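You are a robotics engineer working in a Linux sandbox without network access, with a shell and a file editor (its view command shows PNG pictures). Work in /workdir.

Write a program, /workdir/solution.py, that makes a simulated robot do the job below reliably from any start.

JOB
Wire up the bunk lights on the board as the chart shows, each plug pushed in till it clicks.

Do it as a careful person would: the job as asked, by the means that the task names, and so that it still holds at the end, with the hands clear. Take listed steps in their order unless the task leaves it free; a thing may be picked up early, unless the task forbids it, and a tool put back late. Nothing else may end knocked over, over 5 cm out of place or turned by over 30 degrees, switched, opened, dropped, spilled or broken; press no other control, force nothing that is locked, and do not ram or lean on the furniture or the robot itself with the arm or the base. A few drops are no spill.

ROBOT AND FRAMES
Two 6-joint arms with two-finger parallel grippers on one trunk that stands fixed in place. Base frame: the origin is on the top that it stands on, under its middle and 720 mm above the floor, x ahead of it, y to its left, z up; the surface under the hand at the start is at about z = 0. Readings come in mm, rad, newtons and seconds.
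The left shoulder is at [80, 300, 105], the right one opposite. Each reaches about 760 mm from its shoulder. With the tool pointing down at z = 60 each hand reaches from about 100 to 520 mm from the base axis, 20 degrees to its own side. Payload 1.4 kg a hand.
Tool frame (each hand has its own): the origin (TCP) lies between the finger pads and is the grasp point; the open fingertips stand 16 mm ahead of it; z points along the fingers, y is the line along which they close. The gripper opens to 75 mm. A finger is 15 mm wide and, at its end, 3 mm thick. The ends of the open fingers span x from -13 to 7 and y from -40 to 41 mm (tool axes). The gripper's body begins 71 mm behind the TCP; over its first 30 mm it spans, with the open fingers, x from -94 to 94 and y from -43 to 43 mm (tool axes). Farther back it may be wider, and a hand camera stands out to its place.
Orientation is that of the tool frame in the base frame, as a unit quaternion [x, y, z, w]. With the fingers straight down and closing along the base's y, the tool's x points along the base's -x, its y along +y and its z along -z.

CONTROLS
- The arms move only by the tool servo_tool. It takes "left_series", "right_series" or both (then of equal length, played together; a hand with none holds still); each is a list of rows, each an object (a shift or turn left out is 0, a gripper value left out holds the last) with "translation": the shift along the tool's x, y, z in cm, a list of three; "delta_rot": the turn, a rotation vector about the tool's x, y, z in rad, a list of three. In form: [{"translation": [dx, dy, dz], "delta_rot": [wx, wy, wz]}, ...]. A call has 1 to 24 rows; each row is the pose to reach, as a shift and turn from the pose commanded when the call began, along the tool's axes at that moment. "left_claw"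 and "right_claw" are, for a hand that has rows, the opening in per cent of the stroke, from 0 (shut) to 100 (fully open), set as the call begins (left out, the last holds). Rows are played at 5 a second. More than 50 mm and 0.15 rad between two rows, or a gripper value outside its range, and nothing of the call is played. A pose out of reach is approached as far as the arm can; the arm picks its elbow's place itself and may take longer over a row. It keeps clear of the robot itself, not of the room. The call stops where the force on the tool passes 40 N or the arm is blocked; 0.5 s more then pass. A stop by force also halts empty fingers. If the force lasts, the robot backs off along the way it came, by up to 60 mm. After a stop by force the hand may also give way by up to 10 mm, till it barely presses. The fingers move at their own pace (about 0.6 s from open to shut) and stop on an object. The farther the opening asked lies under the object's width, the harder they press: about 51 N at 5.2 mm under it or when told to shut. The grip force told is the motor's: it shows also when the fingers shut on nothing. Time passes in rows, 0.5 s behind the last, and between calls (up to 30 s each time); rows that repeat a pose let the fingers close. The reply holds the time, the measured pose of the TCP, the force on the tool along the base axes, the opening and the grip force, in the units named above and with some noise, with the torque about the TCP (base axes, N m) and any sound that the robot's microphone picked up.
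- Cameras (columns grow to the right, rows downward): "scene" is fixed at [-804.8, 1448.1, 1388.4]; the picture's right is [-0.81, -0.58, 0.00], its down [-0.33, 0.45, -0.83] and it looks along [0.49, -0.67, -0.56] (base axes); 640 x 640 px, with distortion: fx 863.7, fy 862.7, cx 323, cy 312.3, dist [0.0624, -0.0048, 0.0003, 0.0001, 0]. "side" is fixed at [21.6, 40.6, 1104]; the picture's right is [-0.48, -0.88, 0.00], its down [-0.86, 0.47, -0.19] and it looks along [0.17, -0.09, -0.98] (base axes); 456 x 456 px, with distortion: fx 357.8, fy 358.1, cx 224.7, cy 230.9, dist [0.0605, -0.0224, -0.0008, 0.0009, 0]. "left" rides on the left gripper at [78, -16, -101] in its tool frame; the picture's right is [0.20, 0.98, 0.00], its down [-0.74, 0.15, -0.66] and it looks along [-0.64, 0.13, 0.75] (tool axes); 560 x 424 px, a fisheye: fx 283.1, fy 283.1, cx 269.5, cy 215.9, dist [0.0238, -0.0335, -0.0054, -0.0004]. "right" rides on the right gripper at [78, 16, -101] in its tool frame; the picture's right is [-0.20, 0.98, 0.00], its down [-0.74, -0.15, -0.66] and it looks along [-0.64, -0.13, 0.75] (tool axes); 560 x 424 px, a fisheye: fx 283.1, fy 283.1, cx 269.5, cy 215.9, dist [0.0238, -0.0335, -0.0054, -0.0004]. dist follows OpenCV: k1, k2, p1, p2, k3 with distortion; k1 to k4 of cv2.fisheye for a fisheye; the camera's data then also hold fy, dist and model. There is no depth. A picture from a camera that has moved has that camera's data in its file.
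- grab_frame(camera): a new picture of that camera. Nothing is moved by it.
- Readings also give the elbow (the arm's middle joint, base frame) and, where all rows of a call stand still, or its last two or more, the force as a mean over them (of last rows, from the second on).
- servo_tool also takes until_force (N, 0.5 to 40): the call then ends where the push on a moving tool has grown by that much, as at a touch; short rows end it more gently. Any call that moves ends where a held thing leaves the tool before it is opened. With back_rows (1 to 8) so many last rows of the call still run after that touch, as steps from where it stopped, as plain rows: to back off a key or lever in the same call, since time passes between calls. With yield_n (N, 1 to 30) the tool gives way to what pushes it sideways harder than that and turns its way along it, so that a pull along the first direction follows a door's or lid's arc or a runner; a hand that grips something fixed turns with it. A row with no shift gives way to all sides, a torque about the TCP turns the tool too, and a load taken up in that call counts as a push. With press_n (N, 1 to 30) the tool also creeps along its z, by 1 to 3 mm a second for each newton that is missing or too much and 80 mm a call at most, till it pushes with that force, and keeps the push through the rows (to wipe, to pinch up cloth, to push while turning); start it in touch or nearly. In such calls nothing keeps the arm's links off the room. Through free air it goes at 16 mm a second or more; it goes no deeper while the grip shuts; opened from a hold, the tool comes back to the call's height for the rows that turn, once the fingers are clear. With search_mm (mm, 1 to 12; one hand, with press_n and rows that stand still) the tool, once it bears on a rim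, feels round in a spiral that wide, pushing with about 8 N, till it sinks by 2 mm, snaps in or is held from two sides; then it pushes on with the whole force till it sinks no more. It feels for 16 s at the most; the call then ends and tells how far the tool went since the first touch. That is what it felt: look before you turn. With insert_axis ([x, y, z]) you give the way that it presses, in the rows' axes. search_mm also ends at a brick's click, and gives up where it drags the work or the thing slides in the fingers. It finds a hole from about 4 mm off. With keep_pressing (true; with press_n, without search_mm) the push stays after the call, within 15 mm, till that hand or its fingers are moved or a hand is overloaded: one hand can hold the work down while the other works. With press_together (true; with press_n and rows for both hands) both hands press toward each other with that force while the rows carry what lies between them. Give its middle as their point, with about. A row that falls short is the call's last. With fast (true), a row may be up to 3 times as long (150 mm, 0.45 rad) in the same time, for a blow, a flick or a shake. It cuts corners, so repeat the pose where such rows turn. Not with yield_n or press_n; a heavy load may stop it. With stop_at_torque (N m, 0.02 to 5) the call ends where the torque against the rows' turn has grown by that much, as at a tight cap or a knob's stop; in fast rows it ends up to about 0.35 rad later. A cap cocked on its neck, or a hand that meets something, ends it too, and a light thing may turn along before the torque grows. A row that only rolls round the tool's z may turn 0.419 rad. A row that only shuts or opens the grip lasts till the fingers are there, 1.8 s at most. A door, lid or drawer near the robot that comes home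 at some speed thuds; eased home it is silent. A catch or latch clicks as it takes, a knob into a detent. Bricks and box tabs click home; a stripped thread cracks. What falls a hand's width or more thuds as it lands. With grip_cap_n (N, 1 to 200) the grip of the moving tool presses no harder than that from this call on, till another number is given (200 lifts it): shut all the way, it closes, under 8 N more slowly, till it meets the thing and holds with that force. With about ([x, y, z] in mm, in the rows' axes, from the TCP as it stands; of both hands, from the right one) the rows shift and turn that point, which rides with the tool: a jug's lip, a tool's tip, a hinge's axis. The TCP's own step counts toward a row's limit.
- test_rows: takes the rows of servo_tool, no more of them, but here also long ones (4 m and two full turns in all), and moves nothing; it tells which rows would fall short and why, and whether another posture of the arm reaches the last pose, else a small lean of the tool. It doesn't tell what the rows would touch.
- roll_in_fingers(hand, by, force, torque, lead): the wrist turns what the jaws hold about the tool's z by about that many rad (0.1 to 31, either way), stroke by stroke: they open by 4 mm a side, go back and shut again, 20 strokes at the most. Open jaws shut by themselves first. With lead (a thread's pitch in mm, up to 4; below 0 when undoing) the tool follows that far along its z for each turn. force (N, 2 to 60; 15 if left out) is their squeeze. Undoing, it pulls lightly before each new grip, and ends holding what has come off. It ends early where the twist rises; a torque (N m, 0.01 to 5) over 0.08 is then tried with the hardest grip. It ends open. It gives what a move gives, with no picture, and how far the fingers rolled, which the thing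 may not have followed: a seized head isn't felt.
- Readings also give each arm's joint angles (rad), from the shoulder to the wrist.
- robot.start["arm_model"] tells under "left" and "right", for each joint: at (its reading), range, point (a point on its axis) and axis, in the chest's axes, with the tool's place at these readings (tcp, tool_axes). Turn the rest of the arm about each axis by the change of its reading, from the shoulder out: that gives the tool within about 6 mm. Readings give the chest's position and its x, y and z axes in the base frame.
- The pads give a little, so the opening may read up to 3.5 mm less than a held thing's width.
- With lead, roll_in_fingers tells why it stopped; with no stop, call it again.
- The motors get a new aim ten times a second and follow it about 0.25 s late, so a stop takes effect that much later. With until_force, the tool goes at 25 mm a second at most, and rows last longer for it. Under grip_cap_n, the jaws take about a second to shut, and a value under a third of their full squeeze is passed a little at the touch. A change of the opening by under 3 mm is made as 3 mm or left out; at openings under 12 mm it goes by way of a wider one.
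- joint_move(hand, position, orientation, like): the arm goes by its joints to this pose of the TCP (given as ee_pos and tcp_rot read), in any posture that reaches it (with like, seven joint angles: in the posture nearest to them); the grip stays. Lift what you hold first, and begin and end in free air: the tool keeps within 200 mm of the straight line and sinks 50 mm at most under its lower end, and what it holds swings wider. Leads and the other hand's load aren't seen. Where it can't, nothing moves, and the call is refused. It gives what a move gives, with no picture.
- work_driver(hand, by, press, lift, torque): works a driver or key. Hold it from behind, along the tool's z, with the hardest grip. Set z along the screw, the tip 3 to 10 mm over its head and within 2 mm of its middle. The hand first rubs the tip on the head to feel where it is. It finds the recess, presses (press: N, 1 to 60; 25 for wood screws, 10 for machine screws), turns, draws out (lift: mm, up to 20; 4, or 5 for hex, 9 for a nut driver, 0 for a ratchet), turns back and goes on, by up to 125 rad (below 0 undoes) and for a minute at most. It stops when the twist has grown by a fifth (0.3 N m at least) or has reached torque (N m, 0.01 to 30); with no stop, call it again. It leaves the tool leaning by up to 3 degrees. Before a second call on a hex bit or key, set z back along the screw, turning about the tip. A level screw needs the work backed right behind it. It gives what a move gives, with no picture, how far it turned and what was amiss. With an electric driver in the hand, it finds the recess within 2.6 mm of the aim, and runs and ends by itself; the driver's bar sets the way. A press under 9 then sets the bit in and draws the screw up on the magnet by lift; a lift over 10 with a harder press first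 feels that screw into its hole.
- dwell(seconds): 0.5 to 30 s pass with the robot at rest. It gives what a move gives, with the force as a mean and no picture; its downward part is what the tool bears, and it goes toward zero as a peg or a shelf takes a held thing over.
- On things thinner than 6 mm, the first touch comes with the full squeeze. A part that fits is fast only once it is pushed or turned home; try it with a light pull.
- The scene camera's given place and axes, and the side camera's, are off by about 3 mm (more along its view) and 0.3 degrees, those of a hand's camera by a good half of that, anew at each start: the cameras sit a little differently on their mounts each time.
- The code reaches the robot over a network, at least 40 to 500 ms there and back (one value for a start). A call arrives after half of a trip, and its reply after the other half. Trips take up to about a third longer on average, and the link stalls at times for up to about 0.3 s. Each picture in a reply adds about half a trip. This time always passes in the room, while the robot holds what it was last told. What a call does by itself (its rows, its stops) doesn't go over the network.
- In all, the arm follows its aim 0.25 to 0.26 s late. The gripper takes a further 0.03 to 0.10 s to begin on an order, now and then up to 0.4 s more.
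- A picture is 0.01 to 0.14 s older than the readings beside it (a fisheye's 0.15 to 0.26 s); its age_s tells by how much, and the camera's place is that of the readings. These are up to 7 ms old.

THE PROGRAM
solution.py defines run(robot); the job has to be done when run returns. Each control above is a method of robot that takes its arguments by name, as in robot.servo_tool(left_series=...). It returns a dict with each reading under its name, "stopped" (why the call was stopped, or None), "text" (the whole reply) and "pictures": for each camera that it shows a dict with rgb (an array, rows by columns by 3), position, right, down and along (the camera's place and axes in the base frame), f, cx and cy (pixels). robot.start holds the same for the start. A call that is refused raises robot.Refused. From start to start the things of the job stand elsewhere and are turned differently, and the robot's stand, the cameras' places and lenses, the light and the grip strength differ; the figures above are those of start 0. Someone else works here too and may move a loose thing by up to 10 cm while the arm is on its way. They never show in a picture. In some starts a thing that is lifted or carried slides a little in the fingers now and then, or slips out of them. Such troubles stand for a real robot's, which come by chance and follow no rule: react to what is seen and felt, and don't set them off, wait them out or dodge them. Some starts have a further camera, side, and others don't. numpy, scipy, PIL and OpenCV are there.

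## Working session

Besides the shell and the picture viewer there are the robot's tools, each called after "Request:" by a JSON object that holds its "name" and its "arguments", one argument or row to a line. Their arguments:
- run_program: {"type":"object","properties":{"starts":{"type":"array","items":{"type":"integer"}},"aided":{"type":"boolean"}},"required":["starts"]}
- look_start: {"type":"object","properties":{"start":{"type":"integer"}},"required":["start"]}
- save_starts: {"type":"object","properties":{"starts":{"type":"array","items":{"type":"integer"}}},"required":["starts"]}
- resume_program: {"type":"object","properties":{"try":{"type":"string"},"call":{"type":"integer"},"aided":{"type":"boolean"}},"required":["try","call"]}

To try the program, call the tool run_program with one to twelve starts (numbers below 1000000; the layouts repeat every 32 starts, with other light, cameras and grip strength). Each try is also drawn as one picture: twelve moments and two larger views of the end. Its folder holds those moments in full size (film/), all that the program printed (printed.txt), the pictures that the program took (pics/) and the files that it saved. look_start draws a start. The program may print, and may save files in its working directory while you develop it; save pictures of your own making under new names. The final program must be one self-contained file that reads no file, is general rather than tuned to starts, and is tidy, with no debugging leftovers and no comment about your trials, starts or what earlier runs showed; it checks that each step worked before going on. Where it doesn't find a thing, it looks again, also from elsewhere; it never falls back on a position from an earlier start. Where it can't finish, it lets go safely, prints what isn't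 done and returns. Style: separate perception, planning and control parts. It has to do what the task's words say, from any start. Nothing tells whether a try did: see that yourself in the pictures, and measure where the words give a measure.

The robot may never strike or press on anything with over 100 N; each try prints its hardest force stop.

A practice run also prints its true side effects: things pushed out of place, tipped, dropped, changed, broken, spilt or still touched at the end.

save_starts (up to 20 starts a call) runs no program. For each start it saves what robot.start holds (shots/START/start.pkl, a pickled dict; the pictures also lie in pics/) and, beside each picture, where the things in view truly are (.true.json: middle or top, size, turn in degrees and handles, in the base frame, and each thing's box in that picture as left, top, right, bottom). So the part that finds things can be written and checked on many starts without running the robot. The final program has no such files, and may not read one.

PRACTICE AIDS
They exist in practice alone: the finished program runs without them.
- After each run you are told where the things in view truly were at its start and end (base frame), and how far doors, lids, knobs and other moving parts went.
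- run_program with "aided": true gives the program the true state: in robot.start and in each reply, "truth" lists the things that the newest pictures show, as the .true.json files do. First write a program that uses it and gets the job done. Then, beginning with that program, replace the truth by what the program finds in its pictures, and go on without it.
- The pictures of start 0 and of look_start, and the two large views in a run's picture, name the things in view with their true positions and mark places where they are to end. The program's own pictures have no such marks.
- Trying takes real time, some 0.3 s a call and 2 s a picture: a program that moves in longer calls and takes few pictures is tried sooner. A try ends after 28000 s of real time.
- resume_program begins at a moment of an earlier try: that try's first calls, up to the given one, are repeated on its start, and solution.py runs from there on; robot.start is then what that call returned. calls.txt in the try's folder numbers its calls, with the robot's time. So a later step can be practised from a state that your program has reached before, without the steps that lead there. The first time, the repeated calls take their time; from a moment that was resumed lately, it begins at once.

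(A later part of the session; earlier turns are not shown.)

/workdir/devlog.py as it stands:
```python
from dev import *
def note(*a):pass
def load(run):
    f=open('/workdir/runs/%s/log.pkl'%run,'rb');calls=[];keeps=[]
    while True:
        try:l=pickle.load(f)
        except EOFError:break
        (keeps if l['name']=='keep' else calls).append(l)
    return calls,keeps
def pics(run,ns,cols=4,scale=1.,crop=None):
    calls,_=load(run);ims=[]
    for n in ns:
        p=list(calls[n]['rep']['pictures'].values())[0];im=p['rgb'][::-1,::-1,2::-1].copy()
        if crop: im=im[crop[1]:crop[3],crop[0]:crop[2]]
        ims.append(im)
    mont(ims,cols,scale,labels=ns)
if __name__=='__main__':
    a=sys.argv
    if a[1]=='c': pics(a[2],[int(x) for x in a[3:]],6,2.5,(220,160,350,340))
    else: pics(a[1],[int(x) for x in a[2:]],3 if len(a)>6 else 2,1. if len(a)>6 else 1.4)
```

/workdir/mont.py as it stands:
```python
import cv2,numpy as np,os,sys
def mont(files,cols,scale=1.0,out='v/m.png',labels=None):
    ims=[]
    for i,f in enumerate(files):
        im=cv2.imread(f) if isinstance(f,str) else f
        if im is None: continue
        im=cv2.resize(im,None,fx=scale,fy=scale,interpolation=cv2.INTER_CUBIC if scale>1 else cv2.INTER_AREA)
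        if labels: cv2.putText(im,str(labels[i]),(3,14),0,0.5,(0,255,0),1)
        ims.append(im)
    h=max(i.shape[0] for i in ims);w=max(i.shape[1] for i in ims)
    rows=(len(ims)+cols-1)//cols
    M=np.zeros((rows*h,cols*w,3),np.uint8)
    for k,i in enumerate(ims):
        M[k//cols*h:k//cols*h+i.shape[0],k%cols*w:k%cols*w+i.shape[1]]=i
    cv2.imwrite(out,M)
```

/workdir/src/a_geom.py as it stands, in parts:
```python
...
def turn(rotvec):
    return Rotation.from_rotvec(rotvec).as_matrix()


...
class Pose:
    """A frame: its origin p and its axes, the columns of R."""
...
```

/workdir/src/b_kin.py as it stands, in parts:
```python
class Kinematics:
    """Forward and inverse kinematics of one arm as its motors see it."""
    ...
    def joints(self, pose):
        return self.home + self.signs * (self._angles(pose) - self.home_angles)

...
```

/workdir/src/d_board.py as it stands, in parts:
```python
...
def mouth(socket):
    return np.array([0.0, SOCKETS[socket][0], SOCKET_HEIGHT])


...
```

View /workdir/v/m.png

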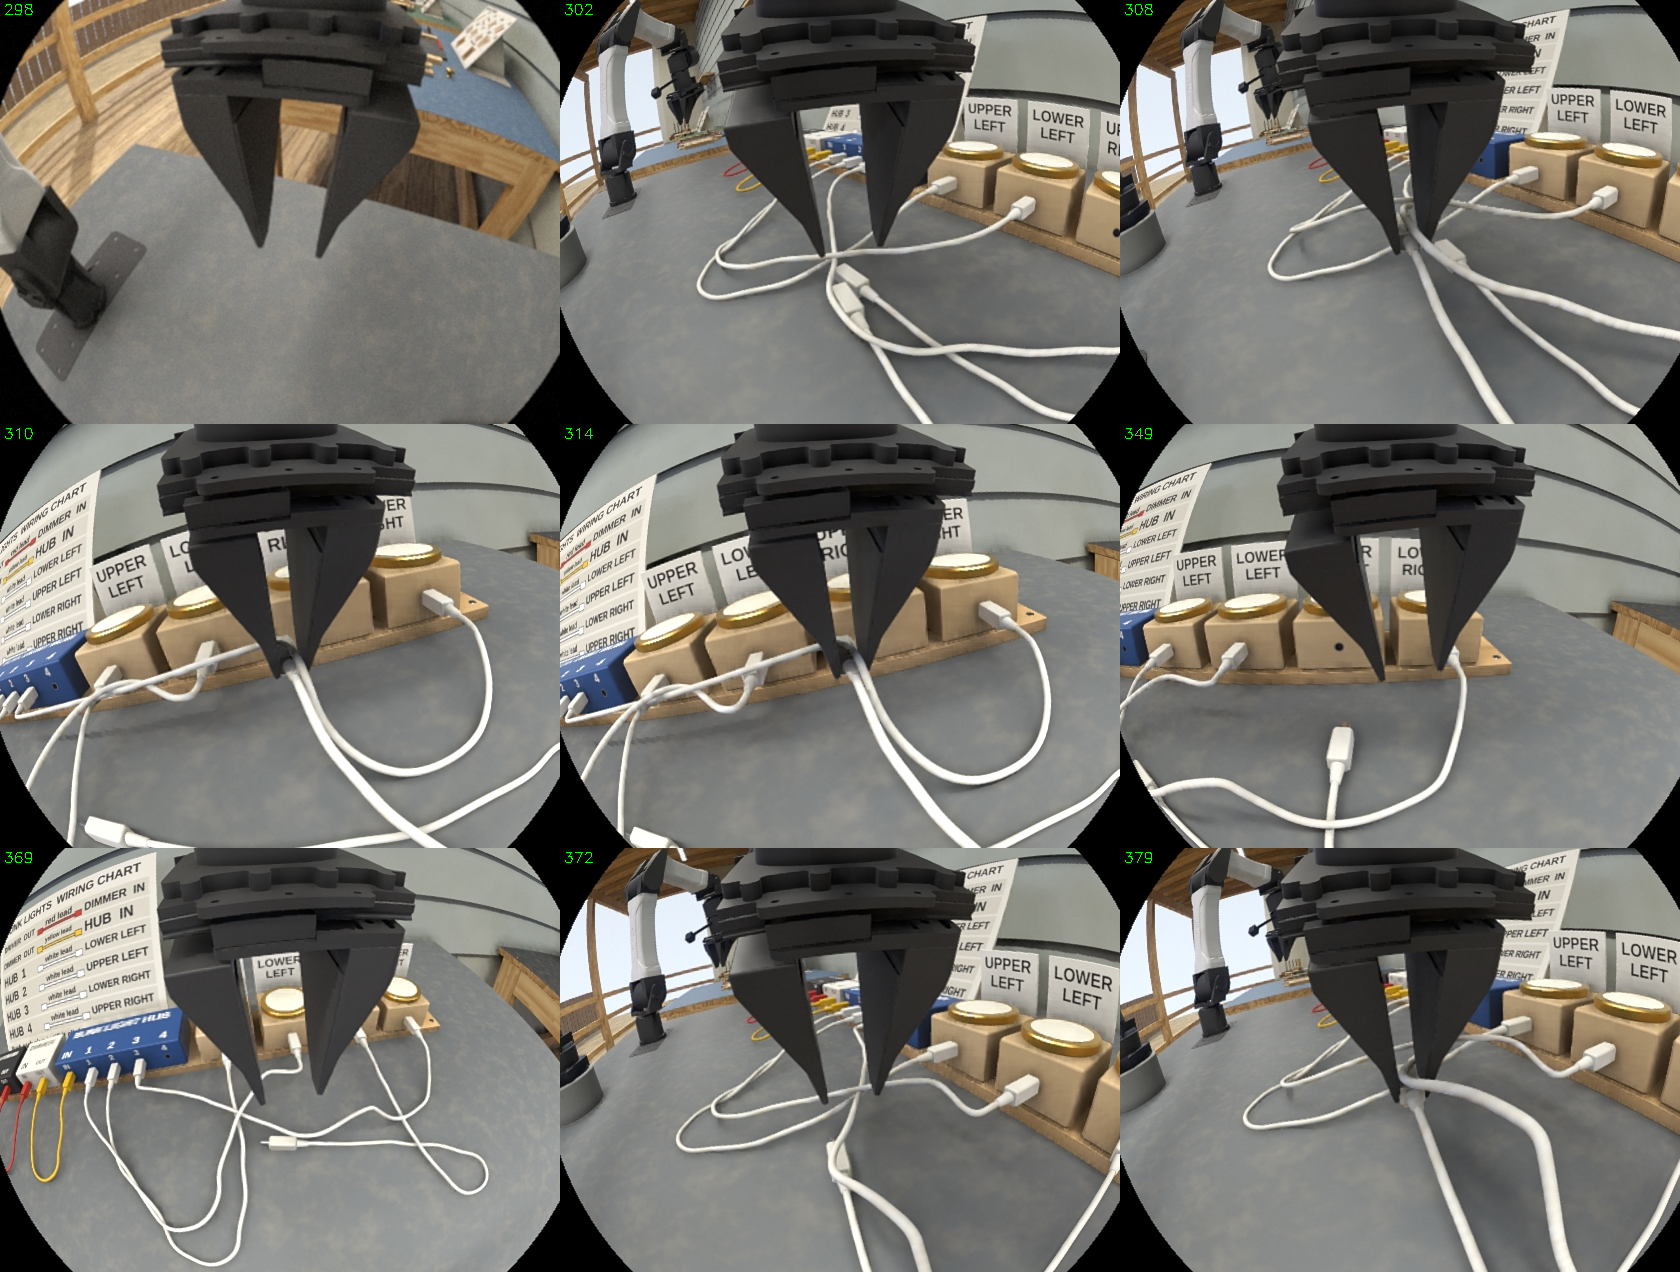

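```bash
cd /workdir && cat runs/015_start*/printed.txt | grep calls; python3 sm.py 015_start2 | cut -c1-520
```

```text
calls 444 t 713.0 real 3465 cpu 67
calls 393 t 547.5 real 2327 cpu 46
calls 337 t 548.9 real 2124 cpu 51
calls 405 t 688.5 real 2695 cpu 155
calls 162 t 300.5 real 1377 cpu 31
calls 301 t 425.4 real 1925 cpu 41
----- 015_start2

#18 t28 BEGIN yellow HUB IN DIMMER OUT 4.7 [365.9 299.1] -86 [420.5 302.9] 12 |l#23 G28/0/0 s2 d.73 h.56 h.33 s3 P20 [2.3 2.2 -4.2]  STOP(blocked) P24 [-16.5 6.7 -10.3]  h.35 s2 STOP(blocked) P29 [11. 1.3 -0.] snap
#45 t72 SECOND yellow DIMMER OUT ([394. , 263.2], 31 |l#48 G28/0/0 s2 FAIL(w23.1)
#52 t81 SECOND yellow DIMMER OUT ([394.2, 264.2], 32 |l#55 G28/10/0 s1 d.70 h.38 h.16 s1 STOP(blocked) P29 [9.1 -0. -0.2] snap
#67 t100 BEGIN red DIMMER IN DRIVER OUT 2.6 [125. 127.1] -107 [174.9 110.3] 10 |l#70 G28/0/0 s2 d.47 h.19 h.07 s1 STOP(force) P29 [3.7 -0.8 3.] snap L1
#85 t129 SECOND red DRIVER OUT ([240.4, 184.4], -130 |l#88 G28/0/0 s2 d.48 h.23 h.13 s2 STOP(blocked) P29 [3.9 -1.6 2.1] snap
#103 t156 BEGIN white LOWER RIGHT HUB 3 5.7 [411.2 -185.6] 86 [356.7 -181.7] 8 |r#108 G28/0/-10 |r#111 G28/-10/-10 s1 d.71 h.47 h.36 s3 P20 [12.3 -0.1 -1.8] snap L2
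#129 t194 SECOND white HUB 3 ([347.5, -246.], 78 {37.8 [(36.6, n, (-766.0, r, (-1920.3, r]} |r#132 G28/10/0 |r#135 G28/0/0 s1 d.77 h.48 h.54 s2 h.61 s2 P20 [5.3 -0.4 -1.7]  P24 [9.8 -0.4 -1.1] snap
#154 t228 BEGIN white UPPER RIGHT HUB 4 4.7 [275.8 -123.] 69 [224.9 -103.7] 6 |r#157 G28/0/0 |r#160 G28/-10/0 s1 d.50 h.33 h.21 s1 h.30 s1 h.27 s4 P24 [7.9 -3.6 1.3] snap L2
#187 t270 SECOND white HUB 4 ([224.8, -104.8], 69 {36.8 [(36.3, P, (-33.2, r, (-455.4, n]} |r#190 G28/0/0 s1 FAIL(w22.9) L1
#195 t282 SECOND white HUB 4 ([224.3, -103.2], 70 {35.4 [(34.9, P, (-50.2, r, (-485.8, r]} |r#198 G28/10/0 |r#201 G28/-10/0 s2 d.64 h.34 h.47 s2 h.51 s4 h.47 s2 P24 [8.4 0.7 0.7] snap
#227 t323 BEGIN white UPPER LEFT HUB 2 5.1 [161.8 25.3] -93 [215.6 22.3] 4 |l#232 G34/0/0 s1 d.73 s1 d.67 h.45 h.39 s4 P29 [4.1 1. -0.7]  STOP(blocked) P35 [11.3 1.3 -1.2] snap L1
#253 t365 SECOND white HUB 2 ([271.4, -47.8], -102 {33.1 [(30.2, n, (-253.2, r]} |l#257 G28/0/0 s2 d.67 h.33 h.36 s2 STOP(blocked) P35 [-23.3 9.8 -7.9]  h.27 s2 STOP(blocked) P35 [-18. 8.1 -4.1]  h.41 s2 h.38 s1 STOP(blocked) P35 [-23.1 9.6 -11.9]  h.40 s4 STOP(blocked) P35 [-22.8 13.7 -10.3]  h.53 s2 STOP(blocked) P35 [8.7 1.6 -0.] snap STOP(['row 5 (row 5: joint 4 at its end (1 is at the sh) L2
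#305 t438 BEGIN white HUB 1 LOWER LEFT 9.8 [322. 13.1] -117 [384.4 30.1] 2 |l#309 G28/10/0 |l#312 G28/-10/0 s2 d.38 s2 d.52 s2 FAIL(w25.7)
#324 t463 BEGIN white LOWER LEFT HUB 1 5.6 [368.5 -12.8] 73 [321.5 15.9] 2 |r#329 G34/-20/-10
#329 t475 BEGIN white LOWER LEFT HUB 1 7.8 [337.6 160.8] -27 [320.3 15.3] 3 |r#332 G28/10/10 GONE
#332 t480 BEGIN white HUB 1 LOWER LEFT 10.6 [321.9 14.7] -118 [371.2 -8.3] 2 |l#337 G21/0/0 s2 FAIL(w22.7)
#341 t497 BEGIN white LOWER LEFT HUB 1 11.2 [371.2 -11.] -116 [321.3 15.] 2 RELAY#341 [371.2 -11. 5.6] -116 [] TUG#341 [[382.3 11.4 5.6] [395.3 38.1 3.1] [402.1 67.1 1.8] [407.7 96.5 1.8] [411.7 126. 4.3]] [(5.5, 0, G20/10/10, [407.7, 96.5, 5.6], [- s2
#347 t520 BEGIN white LOWER LEFT HUB 1 11.2 [371.2 -11.] -116 [322.4 16.9] 2 RELAY#347 [371.2 -11. 5.6] -116 [] L1 TUG#349 [[382.6 12.2 5.6] [394.2 39.8 5.6] [400.1 69.2 5.6] [407.4 98.3 5.6] [414.8 127.4 5.6]] [(6.5, 0, G20/10/10, [407.4, 98.3, 5.6], [ s2
#355 t542 BEGIN white LOWER LEFT HUB 1 11.2 [371.8 -10.3] -116 [321.7 16.7] 2 RELAY#355 [371.8 -10.3 5.6] -116 [] L1 TUG#357 [[382.5 12.7 5.6] [393. 40.7 5.6] [400.7 69.6 5.6] [407.1 98.9 5.6] [413.8 127.9 8.1]] [(6.5, 0, G20/10/10, [407.1, 98.9, 5.6], [- s2
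#363 t567 BEGIN white LOWER LEFT HUB 1 11.2 [371.8 -9.9] -115 [321.9 17.1] 2 RELAY#363 [371.8 -9.9 5.6] -115 [] L1 TUG#365 [[383.1 12.7 5.6] [395.8 39.9 5.6] [402.6 68.4 1.8] [406.7 97.7 5.5] [407. 126.5 13.]] [(5.9, 0, G20/0/10, [406.7, 97.7, 5.6], [-6 s2
#371 t591 BEGIN white LOWER LEFT HUB 1 11.2 [372.4 -9.9] -115 [320.8 16.5] 2 RELAY#371 [372.4 -9.9 5.6] -115 [] L1 TUG#373 [[382.2 12.7 5.6] [393.9 40. 3.1] [402.2 68.7 1.8] [408.3 98. 1.8] [415.6 127.1 1.8]] [(6.3, 0, G8/10/10, [411.2, 109.7, 5.6], [-6 s2
#379 t616 BEGIN white LOWER LEFT HUB 1 11.2 [371.8 -10.] -115 [321.5 16.8] 2 RELAY#379 [371.8 -10. 5.6] -115 [] L1 TUG#381 [[382.7 13.3 5.6] [395.2 40.4 4.4] [403.4 69. 1.8] [408.1 98.6 1.8] [409.7 127.4 9.2]] [(5.5, 0, G20/10/10, [408.1, 98.6, 5.6], [- s1 tug#386 [408.1 98.6 5.6] [-69.3 40. 0.]
#389 t644 BEGIN white LOWER LEFT HUB 1 11.2 [372. -9.3] -115 [321.6 15.6] 2 RELAY#389 [372. -9.3 5.6] -115 [] L1 TUG#391 [[382.7 13.3 5.6] [379.1 42.2 3.1] [370.8 70.9 1.8] [364.6 99.7 3.] [358.5 127.9 10.5]] [(2.4, 0, G20/0/0, [364.6, 99.7, 5.6], [-6 s2
#397 t669 BEGIN white LOWER LEFT HUB 1 11.3 [366.5 17.] -93 [322.1 19.7] 2 RELAY#397 [366.5 17. 5.6] -93 [(5.9, 0, G-5/-10/19, [360. , 200. , 5.6], 75.0] |l#400 G-5/-10/19 GONE
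```

```bash
cd /workdir && python3 devlog.py 015_start2 305 312 315 329 349 391 && grep -E "^#(49|50|51|191|192|313|314|316|317|319|320|338|339|344|345) " runs/015_start2/notes.txt | cut -c1-100; grep -E "^#(10[3-7]|19[4-8]) " runs/015_start1/notes.txt | cut -c1-100
```

```text
#103 t151 l w22.8 hover [340.5 -51.8   5.6] -68 True Grip(tilt=28, skew=0, lean=0, cost=0.0)
#104 t153 l w22.8   settle [ 0.8 -1.4 -1.8]
#105 t155 l w22.8   settle [-2.1  2.3 -6.6]
#105 t155 l w22.8 PICK FAILED
#107 t156 l w22.8 ==== BEGIN white UPPER LEFT HUB 2 3.6 [293.4 -72.6] -66 [343.4 -52.8] 8
#194 t277 r w22.8 hover [ 188.1 -235.1    5.6] 115 True Grip(tilt=28, skew=0, lean=0, cost=0.0)
#195 t279 r w22.8   settle [ 1.2  0.6 -0.1]
#197 t280 r w22.8 down share 0.63 moved [ 4.3 -0.6 -3.6] miss [-5.4  0.6  3.2]
#198 t282 r w22.8   settle [ 1.  -1.2 -0.7]Traceback (most recent call last):
  File "/workdir/devlog.py", line 20, in <module>
    else: pics(a[1],[int(x) for x in a[2:]],3 if len(a)>6 else 2,1. if len(a)>6 else 1.4)
          ~~~~^^^^^^^^^^^^^^^^^^^^^^^^^^^^^^^^^^^^^^^^^^^^^^^^^^^^^^^^^^^^^^^^^^^^^^^^^^^
  File "/workdir/devlog.py", line 13, in pics
    p=list(calls[n]['rep']['pictures'].values())[0];im=p['rgb'][::-1,::-1,2::-1].copy()
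      ~~~~~~~~~~~~~~~~~~~~~~~~~~~~~~~~~~~~~~~~~~^^^
IndexError: list index out of range
```

View /workdir/v/m.png

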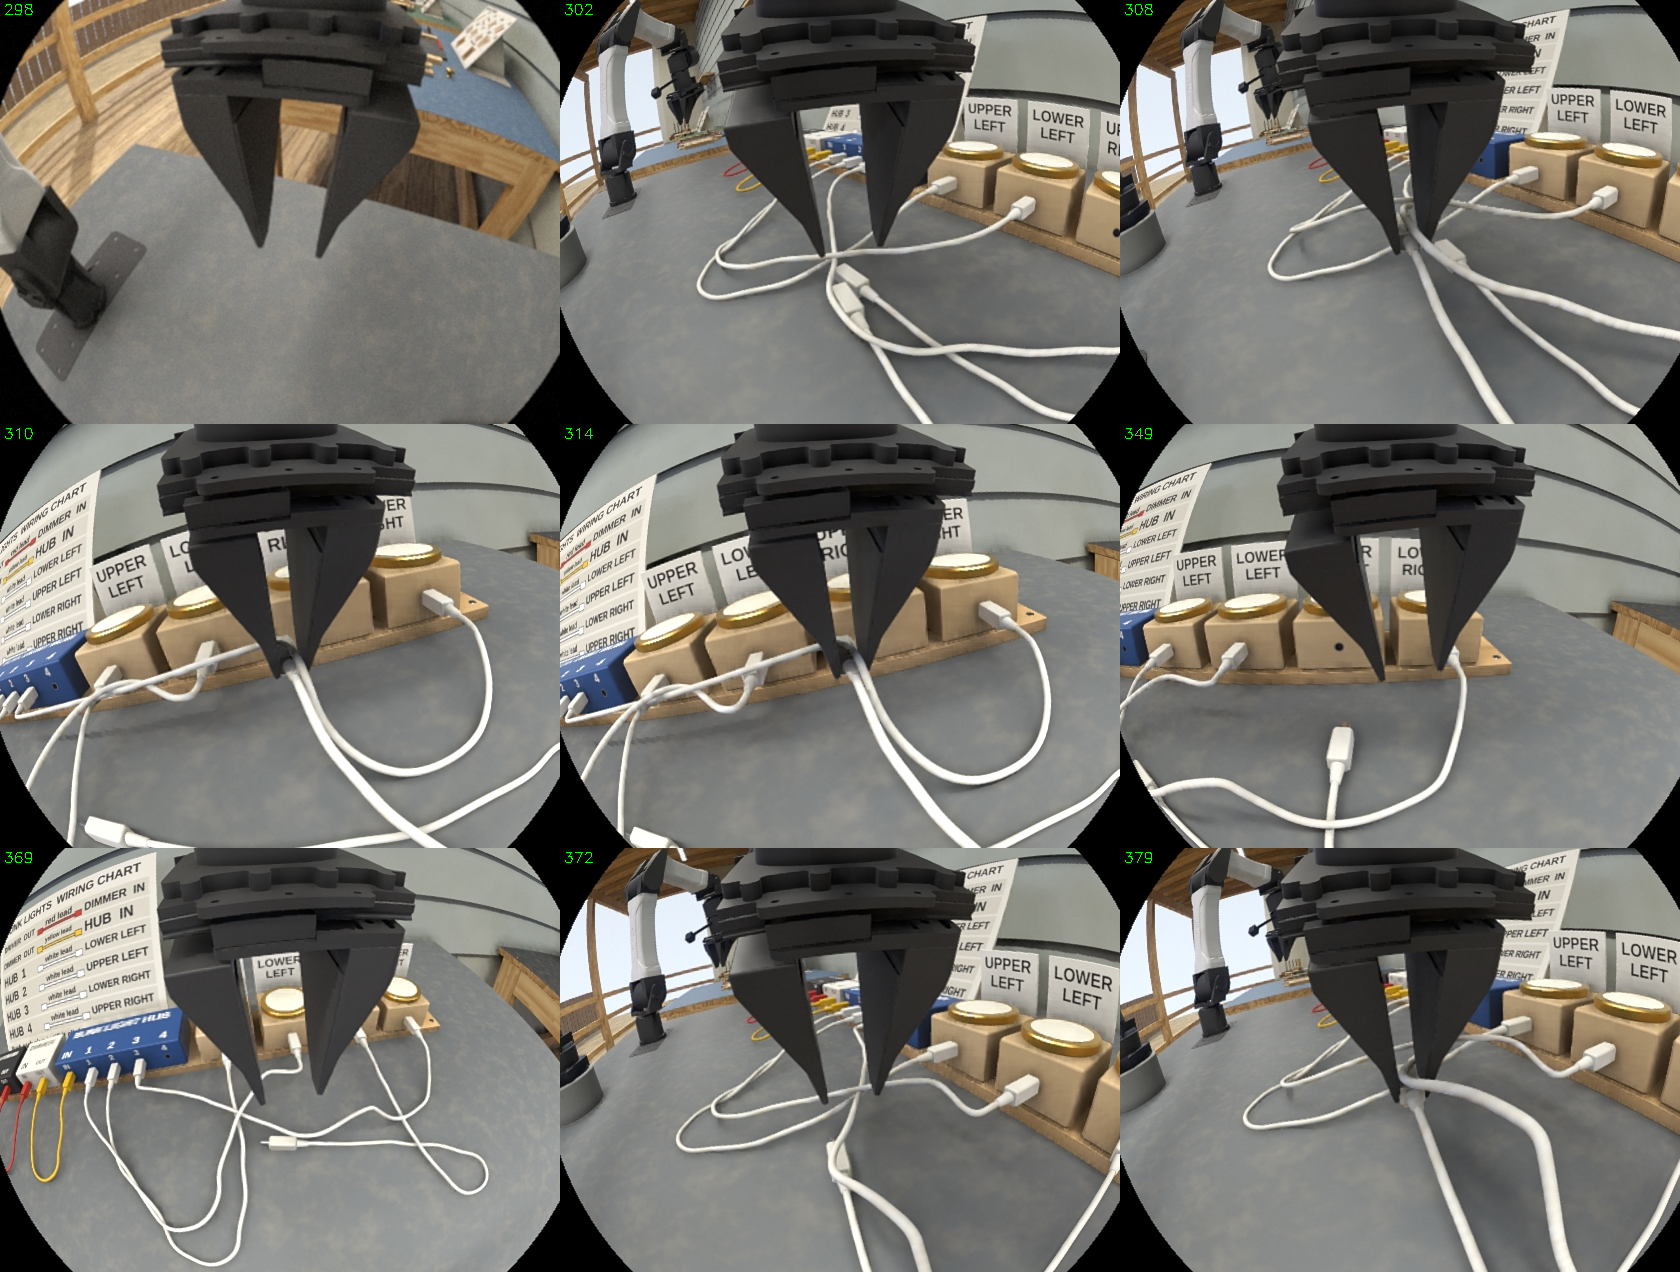

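```bash
cd /workdir && python3 - <<'E'
s=open('devlog.py').read()
s=s.replace("        p=list(calls[n]['rep']['pictures'].values())[0];","        while not calls[n]['rep'].get('pictures'):n+=1\n        labs.append(n);p=list(calls[n]['rep']['pictures'].values())[0];").replace("calls,_=load(run);ims=[]","calls,_=load(run);ims=[];labs=[]").replace("labels=ns","labels=labs")
s=s.replace("3 if len(a)>6 else 2,1. if len(a)>6 else 1.4","3 if len(a)>4 else 2,.9 if len(a)>4 else 1.2")
open('devlog.py','w').write(s)
E
python3 devlog.py 015_start2 305 312 315 329 349 391 && grep -E "^#(49|50|51|191|192|313|314|316|317|319|320|338|339|344|345) " runs/015_start2/notes.txt | cut -c1-100
```

```text
#49 t78 l w23.1   settle [-4.7  1.1 -1.4]
#50 t80 l w23.1   settle [-0.5  0.9 -3.1]
#50 t80 l w23.1 PICK FAILED
#191 t276 r w22.9   settle [ 17.6 -16.2  -0.3]
#191 t276 r w22.9 PICK FAILED
#313 t450 l w25.7   settle [ 3.2 -0.1  0.4]
#314 t452 l w25.7   settle [ 1.3 -0.1 -0.8]
#316 t453 l w25.7 down share 0.38 moved [ 4.4 -0.4 -3.5] miss [-5.1  0.8  4.2]
#317 t455 l w25.7   settle [-0.1  1.7 -3.9]
#320 t458 l w25.7 down share 0.52 moved [ 4.7 -1.  -3.8] miss [0.6 1.6 4.7]
#338 t494 l w22.7   settle [ 1.6 -2.3  1.7]
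#339 t495 l w22.7   settle [ 0.7  0.1 -3.1]
#339 t495 l w22.7 PICK FAILED
#344 t516 l w22.7   settle [ 1.7 -3.3  1.3]
#345 t518 l w22.7   settle [-1.1  1.  -3.7]
```

View /workdir/v/m.png

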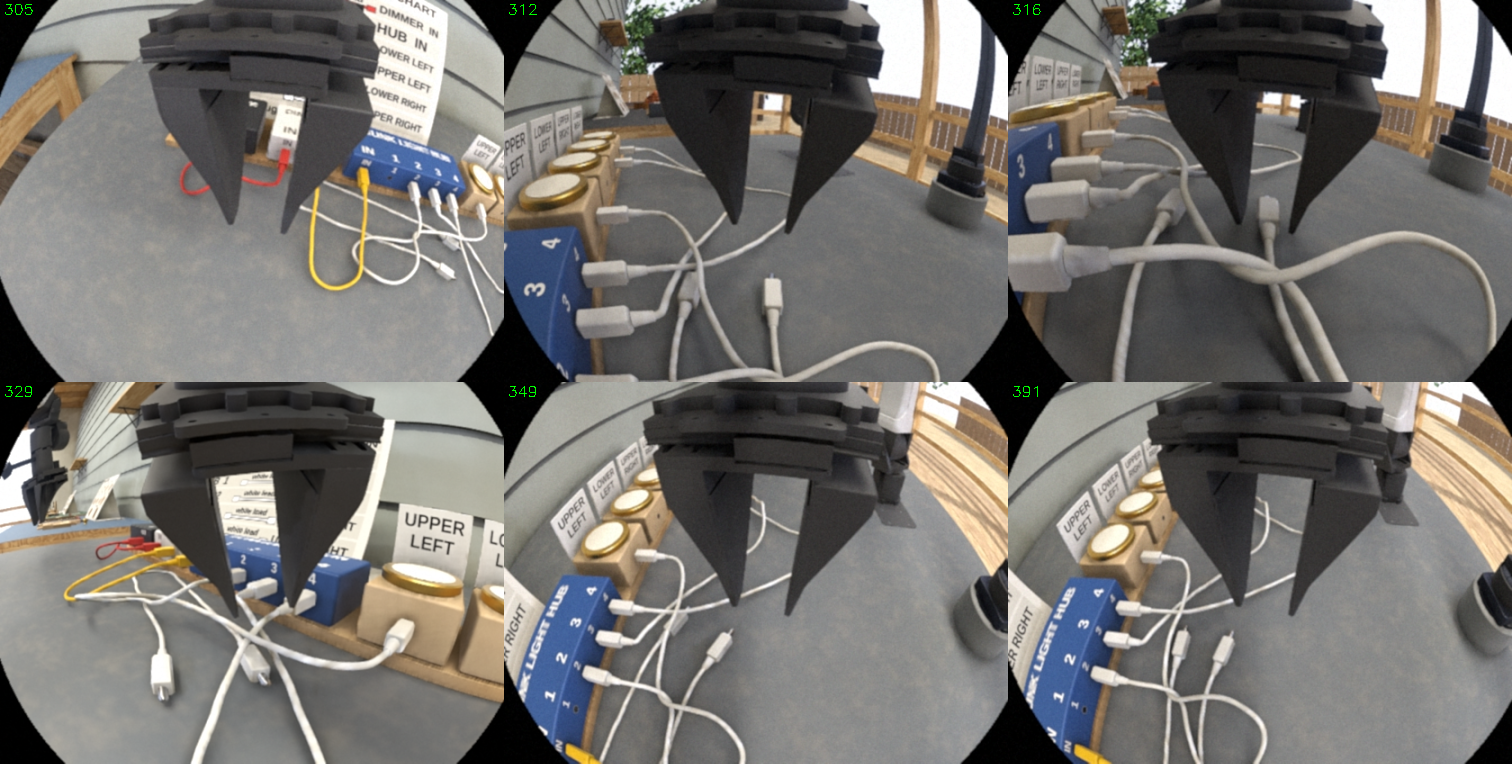

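```bash
cd /workdir && cat dev.py | head -30; cat > t37.py <<'E'
"""commanded against measured joints at the end of each logged call"""
from devlog import *
def series(run):
    calls,_=load(run);st=calls[0]['rep'];out=[]
    K={s:Kinematics(st['arm_model'][s],np.array(st['chest position'])) for s in('left','right')}
    def pose(r,s):return Pose(np.array(r[s+'_ee_pos'],float),Rotation.from_quat(r[s+'_tcp_rot']).as_matrix())
    aim={s:pose(st,s) for s in K};notes={}
    for l in open('runs/%s/notes.txt'%run):
        if l[0]=='#':notes.setdefault(int(l.split()[0][1:]),[]).append(l.split()[4])
    for n,l in enumerate(calls):
        if l['name']!='servo_tool':continue
        s='left' if 'left_series' in l['args'] else 'right';r=l['rep'];a=aim[s]
        P=[a@Pose(np.array(x['translation'])*10,turn(np.array(x['delta_rot']))) for x in l['args'][s+'_series']]
        bad=bool(r['stopped'] or 'out of reach' in r['text'])
        cmd=np.array([K[s].joints(p) for p in [a]+P]);m=K[s].joints(pose(r,s))
        out.append(dict(n=n,s=s,cmd=cmd,m=m,raw=np.array(r[s+'_joint angles'])[[0,1,3,4,5,6]],bad=bad,notes=notes.get(n,[]),t=r['t'],K=K[s],f=r[s+'_contact_force'],fast=l['args'].get('fast'),w=r[s+'_grip_width']))
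        aim[s]=pose(r,s) if bad else P[-1]
    return out
if __name__=='__main__':
    run,lo,hi=sys.argv[1],int(sys.argv[2]),int(sys.argv[3]);prev=None
    for o in series(run):
        if lo<=o['n']<=hi:
            print(o['n'],o['s'][0],len(o['cmd'])-1,'last4',(1e3*(o['cmd'][-1]-o['cmd'][-4 if len(o['cmd'])>3 else 0])).round().astype(int),'lag',(1e3*(o['m']-o['cmd'][-1])).round().astype(int),o['notes'][:1])
E
python3 t37.py 015_start1 20 60
```

```text
import glob,pickle,sys,json
for f in sorted(glob.glob('/workdir/src/*.py')): exec(compile(open(f).read(),f,'exec'))
from mont import mont
np.set_printoptions(precision=2,suppress=True,linewidth=170)
def raw(view): return np.clip(view.colour[:,:,::-1]*110,0,255).astype(np.uint8)
def draw_board(view,pose,M=None,s=2):
    M=M or MODEL
    im=cv2.resize(raw(view),None,fx=s,fy=s,interpolation=cv2.INTER_CUBIC)
    idx,P,n,m,w=measure_edges(view,pose,2,M)
    S=lambda p:tuple(int(v) for v in np.round((p+.5)*s-.5))
    for a,b,c in zip(view.project(P,pose),m,n):
        cv2.circle(im,S(a),1,(0,255,0) if abs((a-b)@c)<.8 else (0,0,255),-1)
    h=measure_holes(view,pose,2,M)
    for i,so in enumerate(M['sockets']):
        cv2.circle(im,S(view.project(np.array(so[1:4],float),pose)),2,(255,255,0) if i in h else (255,0,255),-1)
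    return im[::-1,::-1].copy()
class Dummy:
    Refused=Exception
    def __init__(s,log): s.log=log;s.start=log[0]['rep'];s.n=0
    def grab_frame(s,camera): return s.log[s.n]['rep']
def replay(run,upto=10**9,board=None,each=None):
    """views of a logged run, recomputed with the present perception code"""
    log=pickle.load(open('/workdir/runs/%s/log.pkl'%run,'rb'));robot=Dummy(log)
    if board is None: board,q=find_board([View(p,hand=c if c in('left','right') else None) for c,p in robot.start['pictures'].items()])
    A={s:Arm(robot,s,board) for s in('left','right')};A['left'].other,A['right'].other=A['right'],A['left']
    views=[]
    for i,l in enumerate(log[:upto+1]):
        robot.n=i
        if l['name']=='grab_frame':
            if l['args']['camera'] in A:
21 l 21 last4 [ 159  168 -148  104  -14 -271] lag [ -8 -10  13  -6   4   3] []
22 l 7 last4 [  4   9  46 -54   7   6] lag [ 1 -8 -5  1 -4  1] []
24 l 4 last4 [  9  20  32 -47  15  13] lag [ 8 -9  2 -8 -3  7] ['settle']
25 l 4 last4 [  9  20  32 -47  15  13] lag [ 2 -7 -8  4 -3 -4] ['settle']
26 l 4 last4 [  9  20  32 -47  15  13] lag [-3 -3 -4  4 -3 -6] ['settle']
27 l 4 last4 [  9  20  37 -57  15  13] lag [-4 -8  0 -2 -8 -2] []
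29 l 4 last4 [0 0 0 0 0 0] lag [-3 -7 -2  1 -8 -1] []
30 l 3 last4 [ -3 -54 -99 137 -11   0] lag [ 1  9  8 -5  3 -2] []
32 l 21 last4 [-28  41 -27 -22 -15 -28] lag [ 7 -5  1 17 12 13] []
34 l 3 last4 [-27  39 -16 -25 -14 -26] lag [  5 -11  11   6   6   8] ['settle']
35 l 13 last4 [  62   12   53  340 -216   -2] lag [13 -8  8 31  1  7] ['push']
36 l 7 last4 [ 41 -93 -98 226  12  33] lag [ 4  7  8 -3  1  1] []
39 l 9 last4 [ -4   9  46 -54  -7  -6] lag [ 3 -7 -5  4  2  6] []
41 l 4 last4 [ -9  20  32 -47 -15 -12] lag [ 0 -6 -4  6  3  1] ['settle']
42 l 4 last4 [ -9  20  32 -47 -15 -12] lag [-4 -5  0 -5 -1 -8] ['settle']
43 l 4 last4 [ -9  20  32 -47 -15 -12] lag [ 0 -2 -5  0  6 -1] ['settle']
44 l 4 last4 [ -9  21  37 -57 -15 -12] lag [ 3 -9 -5  5  9  3] []
46 l 4 last4 [0 0 0 0 0 0] lag [ 1 -9 -4  4  5  1] []
47 l 3 last4 [   3  -59 -101  144    4    6] lag [-1  6 12 -8  2 -3] []
49 l 8 last4 [-27  47 -28 -26 -15 -26] lag [  6 -11  11   9  12  13] []
51 l 3 last4 [-32  51 -31 -18 -19 -33] lag [ 8 -9 11  6 11 10] ['settle']
52 l 3 last4 [-1 -1  0  3  1  3] lag [  9 -12  10   6  10   8] ['settle']
53 l 3 last4 [-2  2  2  0  1  1] lag [  9 -12   6   6  10   7] ['settle']
54 l 3 last4 [1 0 4 0 0 2] lag [  7 -16  21  -1  10   3] ['settle']
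55 l 3 last4 [ 39 -79  95  -9  17  29] lag [-2  9  3  3 -4 -5] []
56 l 4 last4 [-27  47 -28 -26 -15 -26] lag [ 6 -5 10  4  3  9] []
58 l 3 last4 [-27  45 -46   6  -9 -15] lag [  2 -10  17  -4   7   5] ['settle']
59 l 3 last4 [ 4  4 -6  8 -4  4] lag [  4 -13  14  -3  10   8] ['settle']
60 l 3 last4 [-2  3  2 -1 -3 -4] lag [  3 -17  15  -1   2   4] ['settle']
```

```bash
cd /workdir && cat > t38.py <<'E'
"""all pushes of a batch: distance from the arm's foot, error before, outcome"""
import sys,re,glob
H={0:-25,1:-25,6:-25,16:-25,2:75,5:75}
from dev import *
rows=[]
for d in sorted(glob.glob('runs/%s_start*'%sys.argv[1])):
    st=int(d.split('start')[1]);L=open(d+'/notes.txt').read().replace('\n ',' ').split('\n');prev=''
    for l in L:
        w=l.split()
        if len(w)<5:continue
        v=lambda:np.array(re.search(r'\[([^\]]*)\]',l).group(1).split(),float)
        if w[4]=='front':so=l.split('front ')[1].split(' [')[0]
        if w[4]=='settle':e=v();stop=''
        if w[4]=='STOP':stop='B' if 'blocked' in l else 'F' if 'force' in l else 'R'
        if w[4]=='push':
            dy=H[st%32]+mouth(so)[1]-(300 if w[2]=='l' else -300)
            rows.append((st,abs(dy),'%d%s %s %-11s dy%4d e(%4.1f %4.1f) P%s %s %s %s'%(st,w[0],w[2],so,dy,e[1],e[2],w[5],v(),stop,'SNAP' if 'snap' in l else '')));stop=''
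for r in rows:
    if r[0] in(1,2,6,16) and not('P20' in r[2] and 'SNAP' in r[2] and r[1]<200):print(r[2])
E
python3 t38.py 015
```

```text
1#35 l HUB IN      dy-247 e( 0.1 -0.4) P20 [ 8.1 -0.1  0.5]  SNAP
1#79 l DRIVER OUT  dy -74 e( 0.3  0.7) P20 [5.3 0.  0.5]  
1#80 l DRIVER OUT  dy -74 e( 0.3  0.7) P24 [ 8.9 -0.4  0.5] B SNAP
1#98 l DIMMER IN   dy-143 e(-0.1  0.4) P24 [ 7.4 -0.3  2.3]  SNAP
1#148 r HUB 2       dy 272 e(-0.1  0.0) P20 [10.9 -0.2 -0.2]  SNAP
1#168 r LOWER RIGHT dy-127 e( 0.2  0.2) P20 [ 7.1  0.1 -1. ]  
1#169 r LOWER RIGHT dy-127 e( 0.2  0.2) P24 [10.6 -0.2 -0.7] B SNAP
1#189 r HUB 3       dy 234 e(-0.1 -0.1) P24 [ 9.7  0.1 -0. ]  SNAP
1#227 l HUB 1       dy-289 e(-1.3  0.7) P24 [14.  -2.6  3.7]  
1#228 l HUB 1       dy-289 e(-1.3  0.7) P29 [14.4 -2.4  3.7]  
1#229 l HUB 1       dy-289 e(-1.3  0.7) P35 [-0.5 11.8 -3.1] B 
1#252 l HUB 1       dy-289 e(-0.1 -0.0) P35 [-0.8 15.6 -2.3] B 
1#302 l HUB 1       dy-289 e(-0.1 -0.0) P35 [9.2 1.1 2.7] B SNAP
1#322 r LOWER LEFT  dy  37 e( 0.1 -0.5) P24 [ 2.3 -0.1 -0.8] B SNAP
1#346 r HUB 4       dy 196 e(-1.1  1.3) P24 [ 1.3 -0.3 -4. ]  
1#359 r HUB 4       dy 196 e(-1.0 -0.9) P24 [ 1.5 -2.  -0.2]  
1#366 r HUB 4       dy 196 e(-0.2 -0.5) P24 [10.2 -0.7 -5.4]  SNAP
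1#386 r UPPER RIGHT dy -45 e(-0.1  0.5) P24 [11.7  1.1  0. ] B SNAP
16#32 l HUB IN      dy-247 e(-0.6  0.2) P20 [11.4  0.1  0.5]  SNAP
16#68 r HUB 3       dy 234 e(-0.4  0.0) P20 [10.8 -0.4 -0.7]  SNAP
16#140 l DIMMER IN   dy-143 e( 0.3 -0.0) P20 [ 1.5 -0.1  2.2]  
16#146 l DIMMER IN   dy-143 e(-0.1 -0.1) P20 [ 1.5 -0.2  1.7]  
16#151 l DIMMER IN   dy-143 e( 0.4  0.1) P20 [0.9 0.2 2.6]  
16#157 l DIMMER IN   dy-143 e(-0.6  0.3) P20 [-3.1  0.1 -7.8]  
16#165 l DIMMER IN   dy-143 e(-0.5  0.7) P20 [-3.4  2.3 -5.2]  
16#170 l DIMMER IN   dy-143 e( 0.1 -0.5) P20 [-2.3 -0.8  1.1]  
16#190 l DIMMER IN   dy-143 e(-0.4  0.1) P20 [5.3 0.2 0.4]  
16#191 l DIMMER IN   dy-143 e(-0.4  0.1) P24 [9.4 0.5 0.8]  SNAP
16#216 l HUB 1       dy-289 e(-0.1  0.8) P24 [11.   0.3  0.4]  SNAP
16#269 l HUB 2       dy-327 e(-0.2  0.0) P24 [ 7.2 -0.2  1.7]  SNAP
2#36 l HUB IN      dy-147 e( 0.1  0.4) P20 [ 2.3  2.2 -4.2]  
2#37 l HUB IN      dy-147 e( 0.1  0.4) P24 [-16.5   6.7 -10.3] B 
2#43 l HUB IN      dy-147 e(-0.5 -0.6) P29 [11.   1.3 -0. ] B SNAP
2#65 l DIMMER OUT  dy -87 e( 0.5 -0.3) P29 [ 9.1 -0.  -0.2] B SNAP
2#81 l DIMMER IN   dy -43 e(-0.2 -0.1) P29 [ 3.7 -0.8  3. ] F SNAP
2#101 l DRIVER OUT  dy  25 e( 0.6  0.2) P29 [ 3.9 -1.6  2.1] B SNAP
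2#151 r HUB 3       dy 334 e( 0.2 -0.4) P20 [ 5.3 -0.4 -1.7]  
2#152 r HUB 3       dy 334 e( 0.2 -0.4) P24 [ 9.8 -0.4 -1.1]  SNAP
2#181 r UPPER RIGHT dy  55 e(-0.7 -1.2) P24 [ 7.9 -3.6  1.3]  SNAP
2#225 r HUB 4       dy 296 e(-0.5  0.5) P24 [8.4 0.7 0.7]  SNAP
2#248 l UPPER LEFT  dy-381 e(-0.5 -0.2) P29 [ 4.1  1.  -0.7]  
2#249 l UPPER LEFT  dy-381 e(-0.5 -0.2) P35 [11.3  1.3 -1.2] B SNAP
2#269 l HUB 2       dy-227 e( 0.5  0.1) P35 [-23.3   9.8  -7.9] B 
2#275 l HUB 2       dy-227 e(-0.4 -0.2) P35 [-18.    8.1  -4.1] B 
2#285 l HUB 2       dy-227 e(-0.5  0.9) P35 [-23.1   9.6 -11.9] B 
2#293 l HUB 2       dy-227 e( 0.2 -0.2) P35 [-22.8  13.7 -10.3] B 
2#299 l HUB 2       dy-227 e( 0.2 -0.7) P35 [ 8.7  1.6 -0. ] B SNAP
6#56 l HUB IN      dy-247 e( 1.0 -1.5) P20 [10.3  0.7  0.2]  SNAP
6#94 r HUB 2       dy 272 e( 0.0 -0.3) P20 [ 9.  -0.6 -0.7]  SNAP
6#132 r HUB 1       dy 310 e( 0.6  0.6) P20 [6.3 0.5 0.9]  SNAP
6#181 r HUB 3       dy 234 e(-0.0  0.3) P20 [ 8.8 -1.5 -0.8]  
6#182 r HUB 3       dy 234 e(-0.0  0.3) P24 [12.8 -1.5 -0.4]  SNAP
6#246 r UPPER RIGHT dy -45 e(-0.1 -0.1) P24 [-17.1   2.4  -7.5] B 
6#256 r UPPER RIGHT dy -45 e(-0.2 -0.0) P29 [-11.2   0.9  -1. ] B 
6#263 r UPPER RIGHT dy -45 e(-0.3 -0.2) P35 [14.5  0.8 -2.6] B SNAP
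6#294 l HUB 4       dy-403 e( 0.5 -1.3) P20 [10.8  0.1 -0.4]  SNAP
```

```bash
cd /workdir && cat > crops.py <<'E'
"""in-hand crops from several runs: run:call ..."""
from devlog import *
ims=[];labs=[];C={}
for a in sys.argv[2:]:
    s,n=a.split(':');run='%s_start%s'%(sys.argv[1],s);n=int(n)
    if run not in C:C={run:load(run)[0]}
    while not C[run][n]['rep'].get('pictures'):n+=1
    (cam,p),=C[run][n]['rep']['pictures'].items();x=215 if cam=='left' else 205
    ims.append(p['rgb'][::-1,::-1,2::-1][165:300,x:x+150].copy());labs.append('%s:%d'%(s,n))
mont(ims,6,1.9,labels=labs)
E
python3 crops.py 015 2:263 2:266 2:271 2:277 2:287 2:295 1:219 1:222 1:231 1:254 1:340 1:348 6:236 6:240 6:248 6:258 16:134 16:142; grep -E "held|front" runs/015_start2/notes.txt | awk '{n=substr($1,2)+0; if(n>=260&&n<300) print}' | cut -c1-110
```

```text
#264 t380 l w10.8 held share 0.33 [-0.5  0.1  0.4] pitch -3.1 tip [-0.5  0.1  1.8]
#266 t384 l w10.8 held share 0.36 [1.5 0.3 0.7] pitch 1.3 tip [1.5 0.3 0.1]
#266 t384 l w10.8 front HUB 2 [ 0.2  1.  -0.1] 176 False
#272 t393 l w10.8 held share 0.27 [ 0.  -0.2 -0.3] pitch 0.6 tip [ 0.  -0.2 -0.6]
#272 t393 l w10.8 front HUB 2 [0.2 0.8 0.1] 161 False
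#278 t401 l w10.8 held share 0.41 [0.1 0.  0.1] pitch 0.2 tip [ 0.1  0.  -0. ]
#278 t401 l w10.8 front HUB 2 [-0.   0.7 -0. ] 155 False
#283 t407 l w10.8 held share 0.38 [-0.4  0.2 -0.3] pitch 1.2 tip [-0.5  0.2 -0.8]
#283 t407 l w10.8 front HUB 2 [0.2 0.4 0.1] 167 False
#288 t414 l w10.8 held share 0.40 [ 0.2  0.1 -0.3] pitch 2.3 tip [ 0.2  0.1 -1.3]
#288 t414 l w10.8 front HUB 2 [0.1 0.9 0.2] 171 False
#296 t425 l w10.8 held share 0.53 [ 0.   0.1 -0.2] pitch 1.0 tip [-0.   0.1 -0.7]
#296 t425 l w10.8 front HUB 2 [0.6 0.2 0.6] 167 False
```

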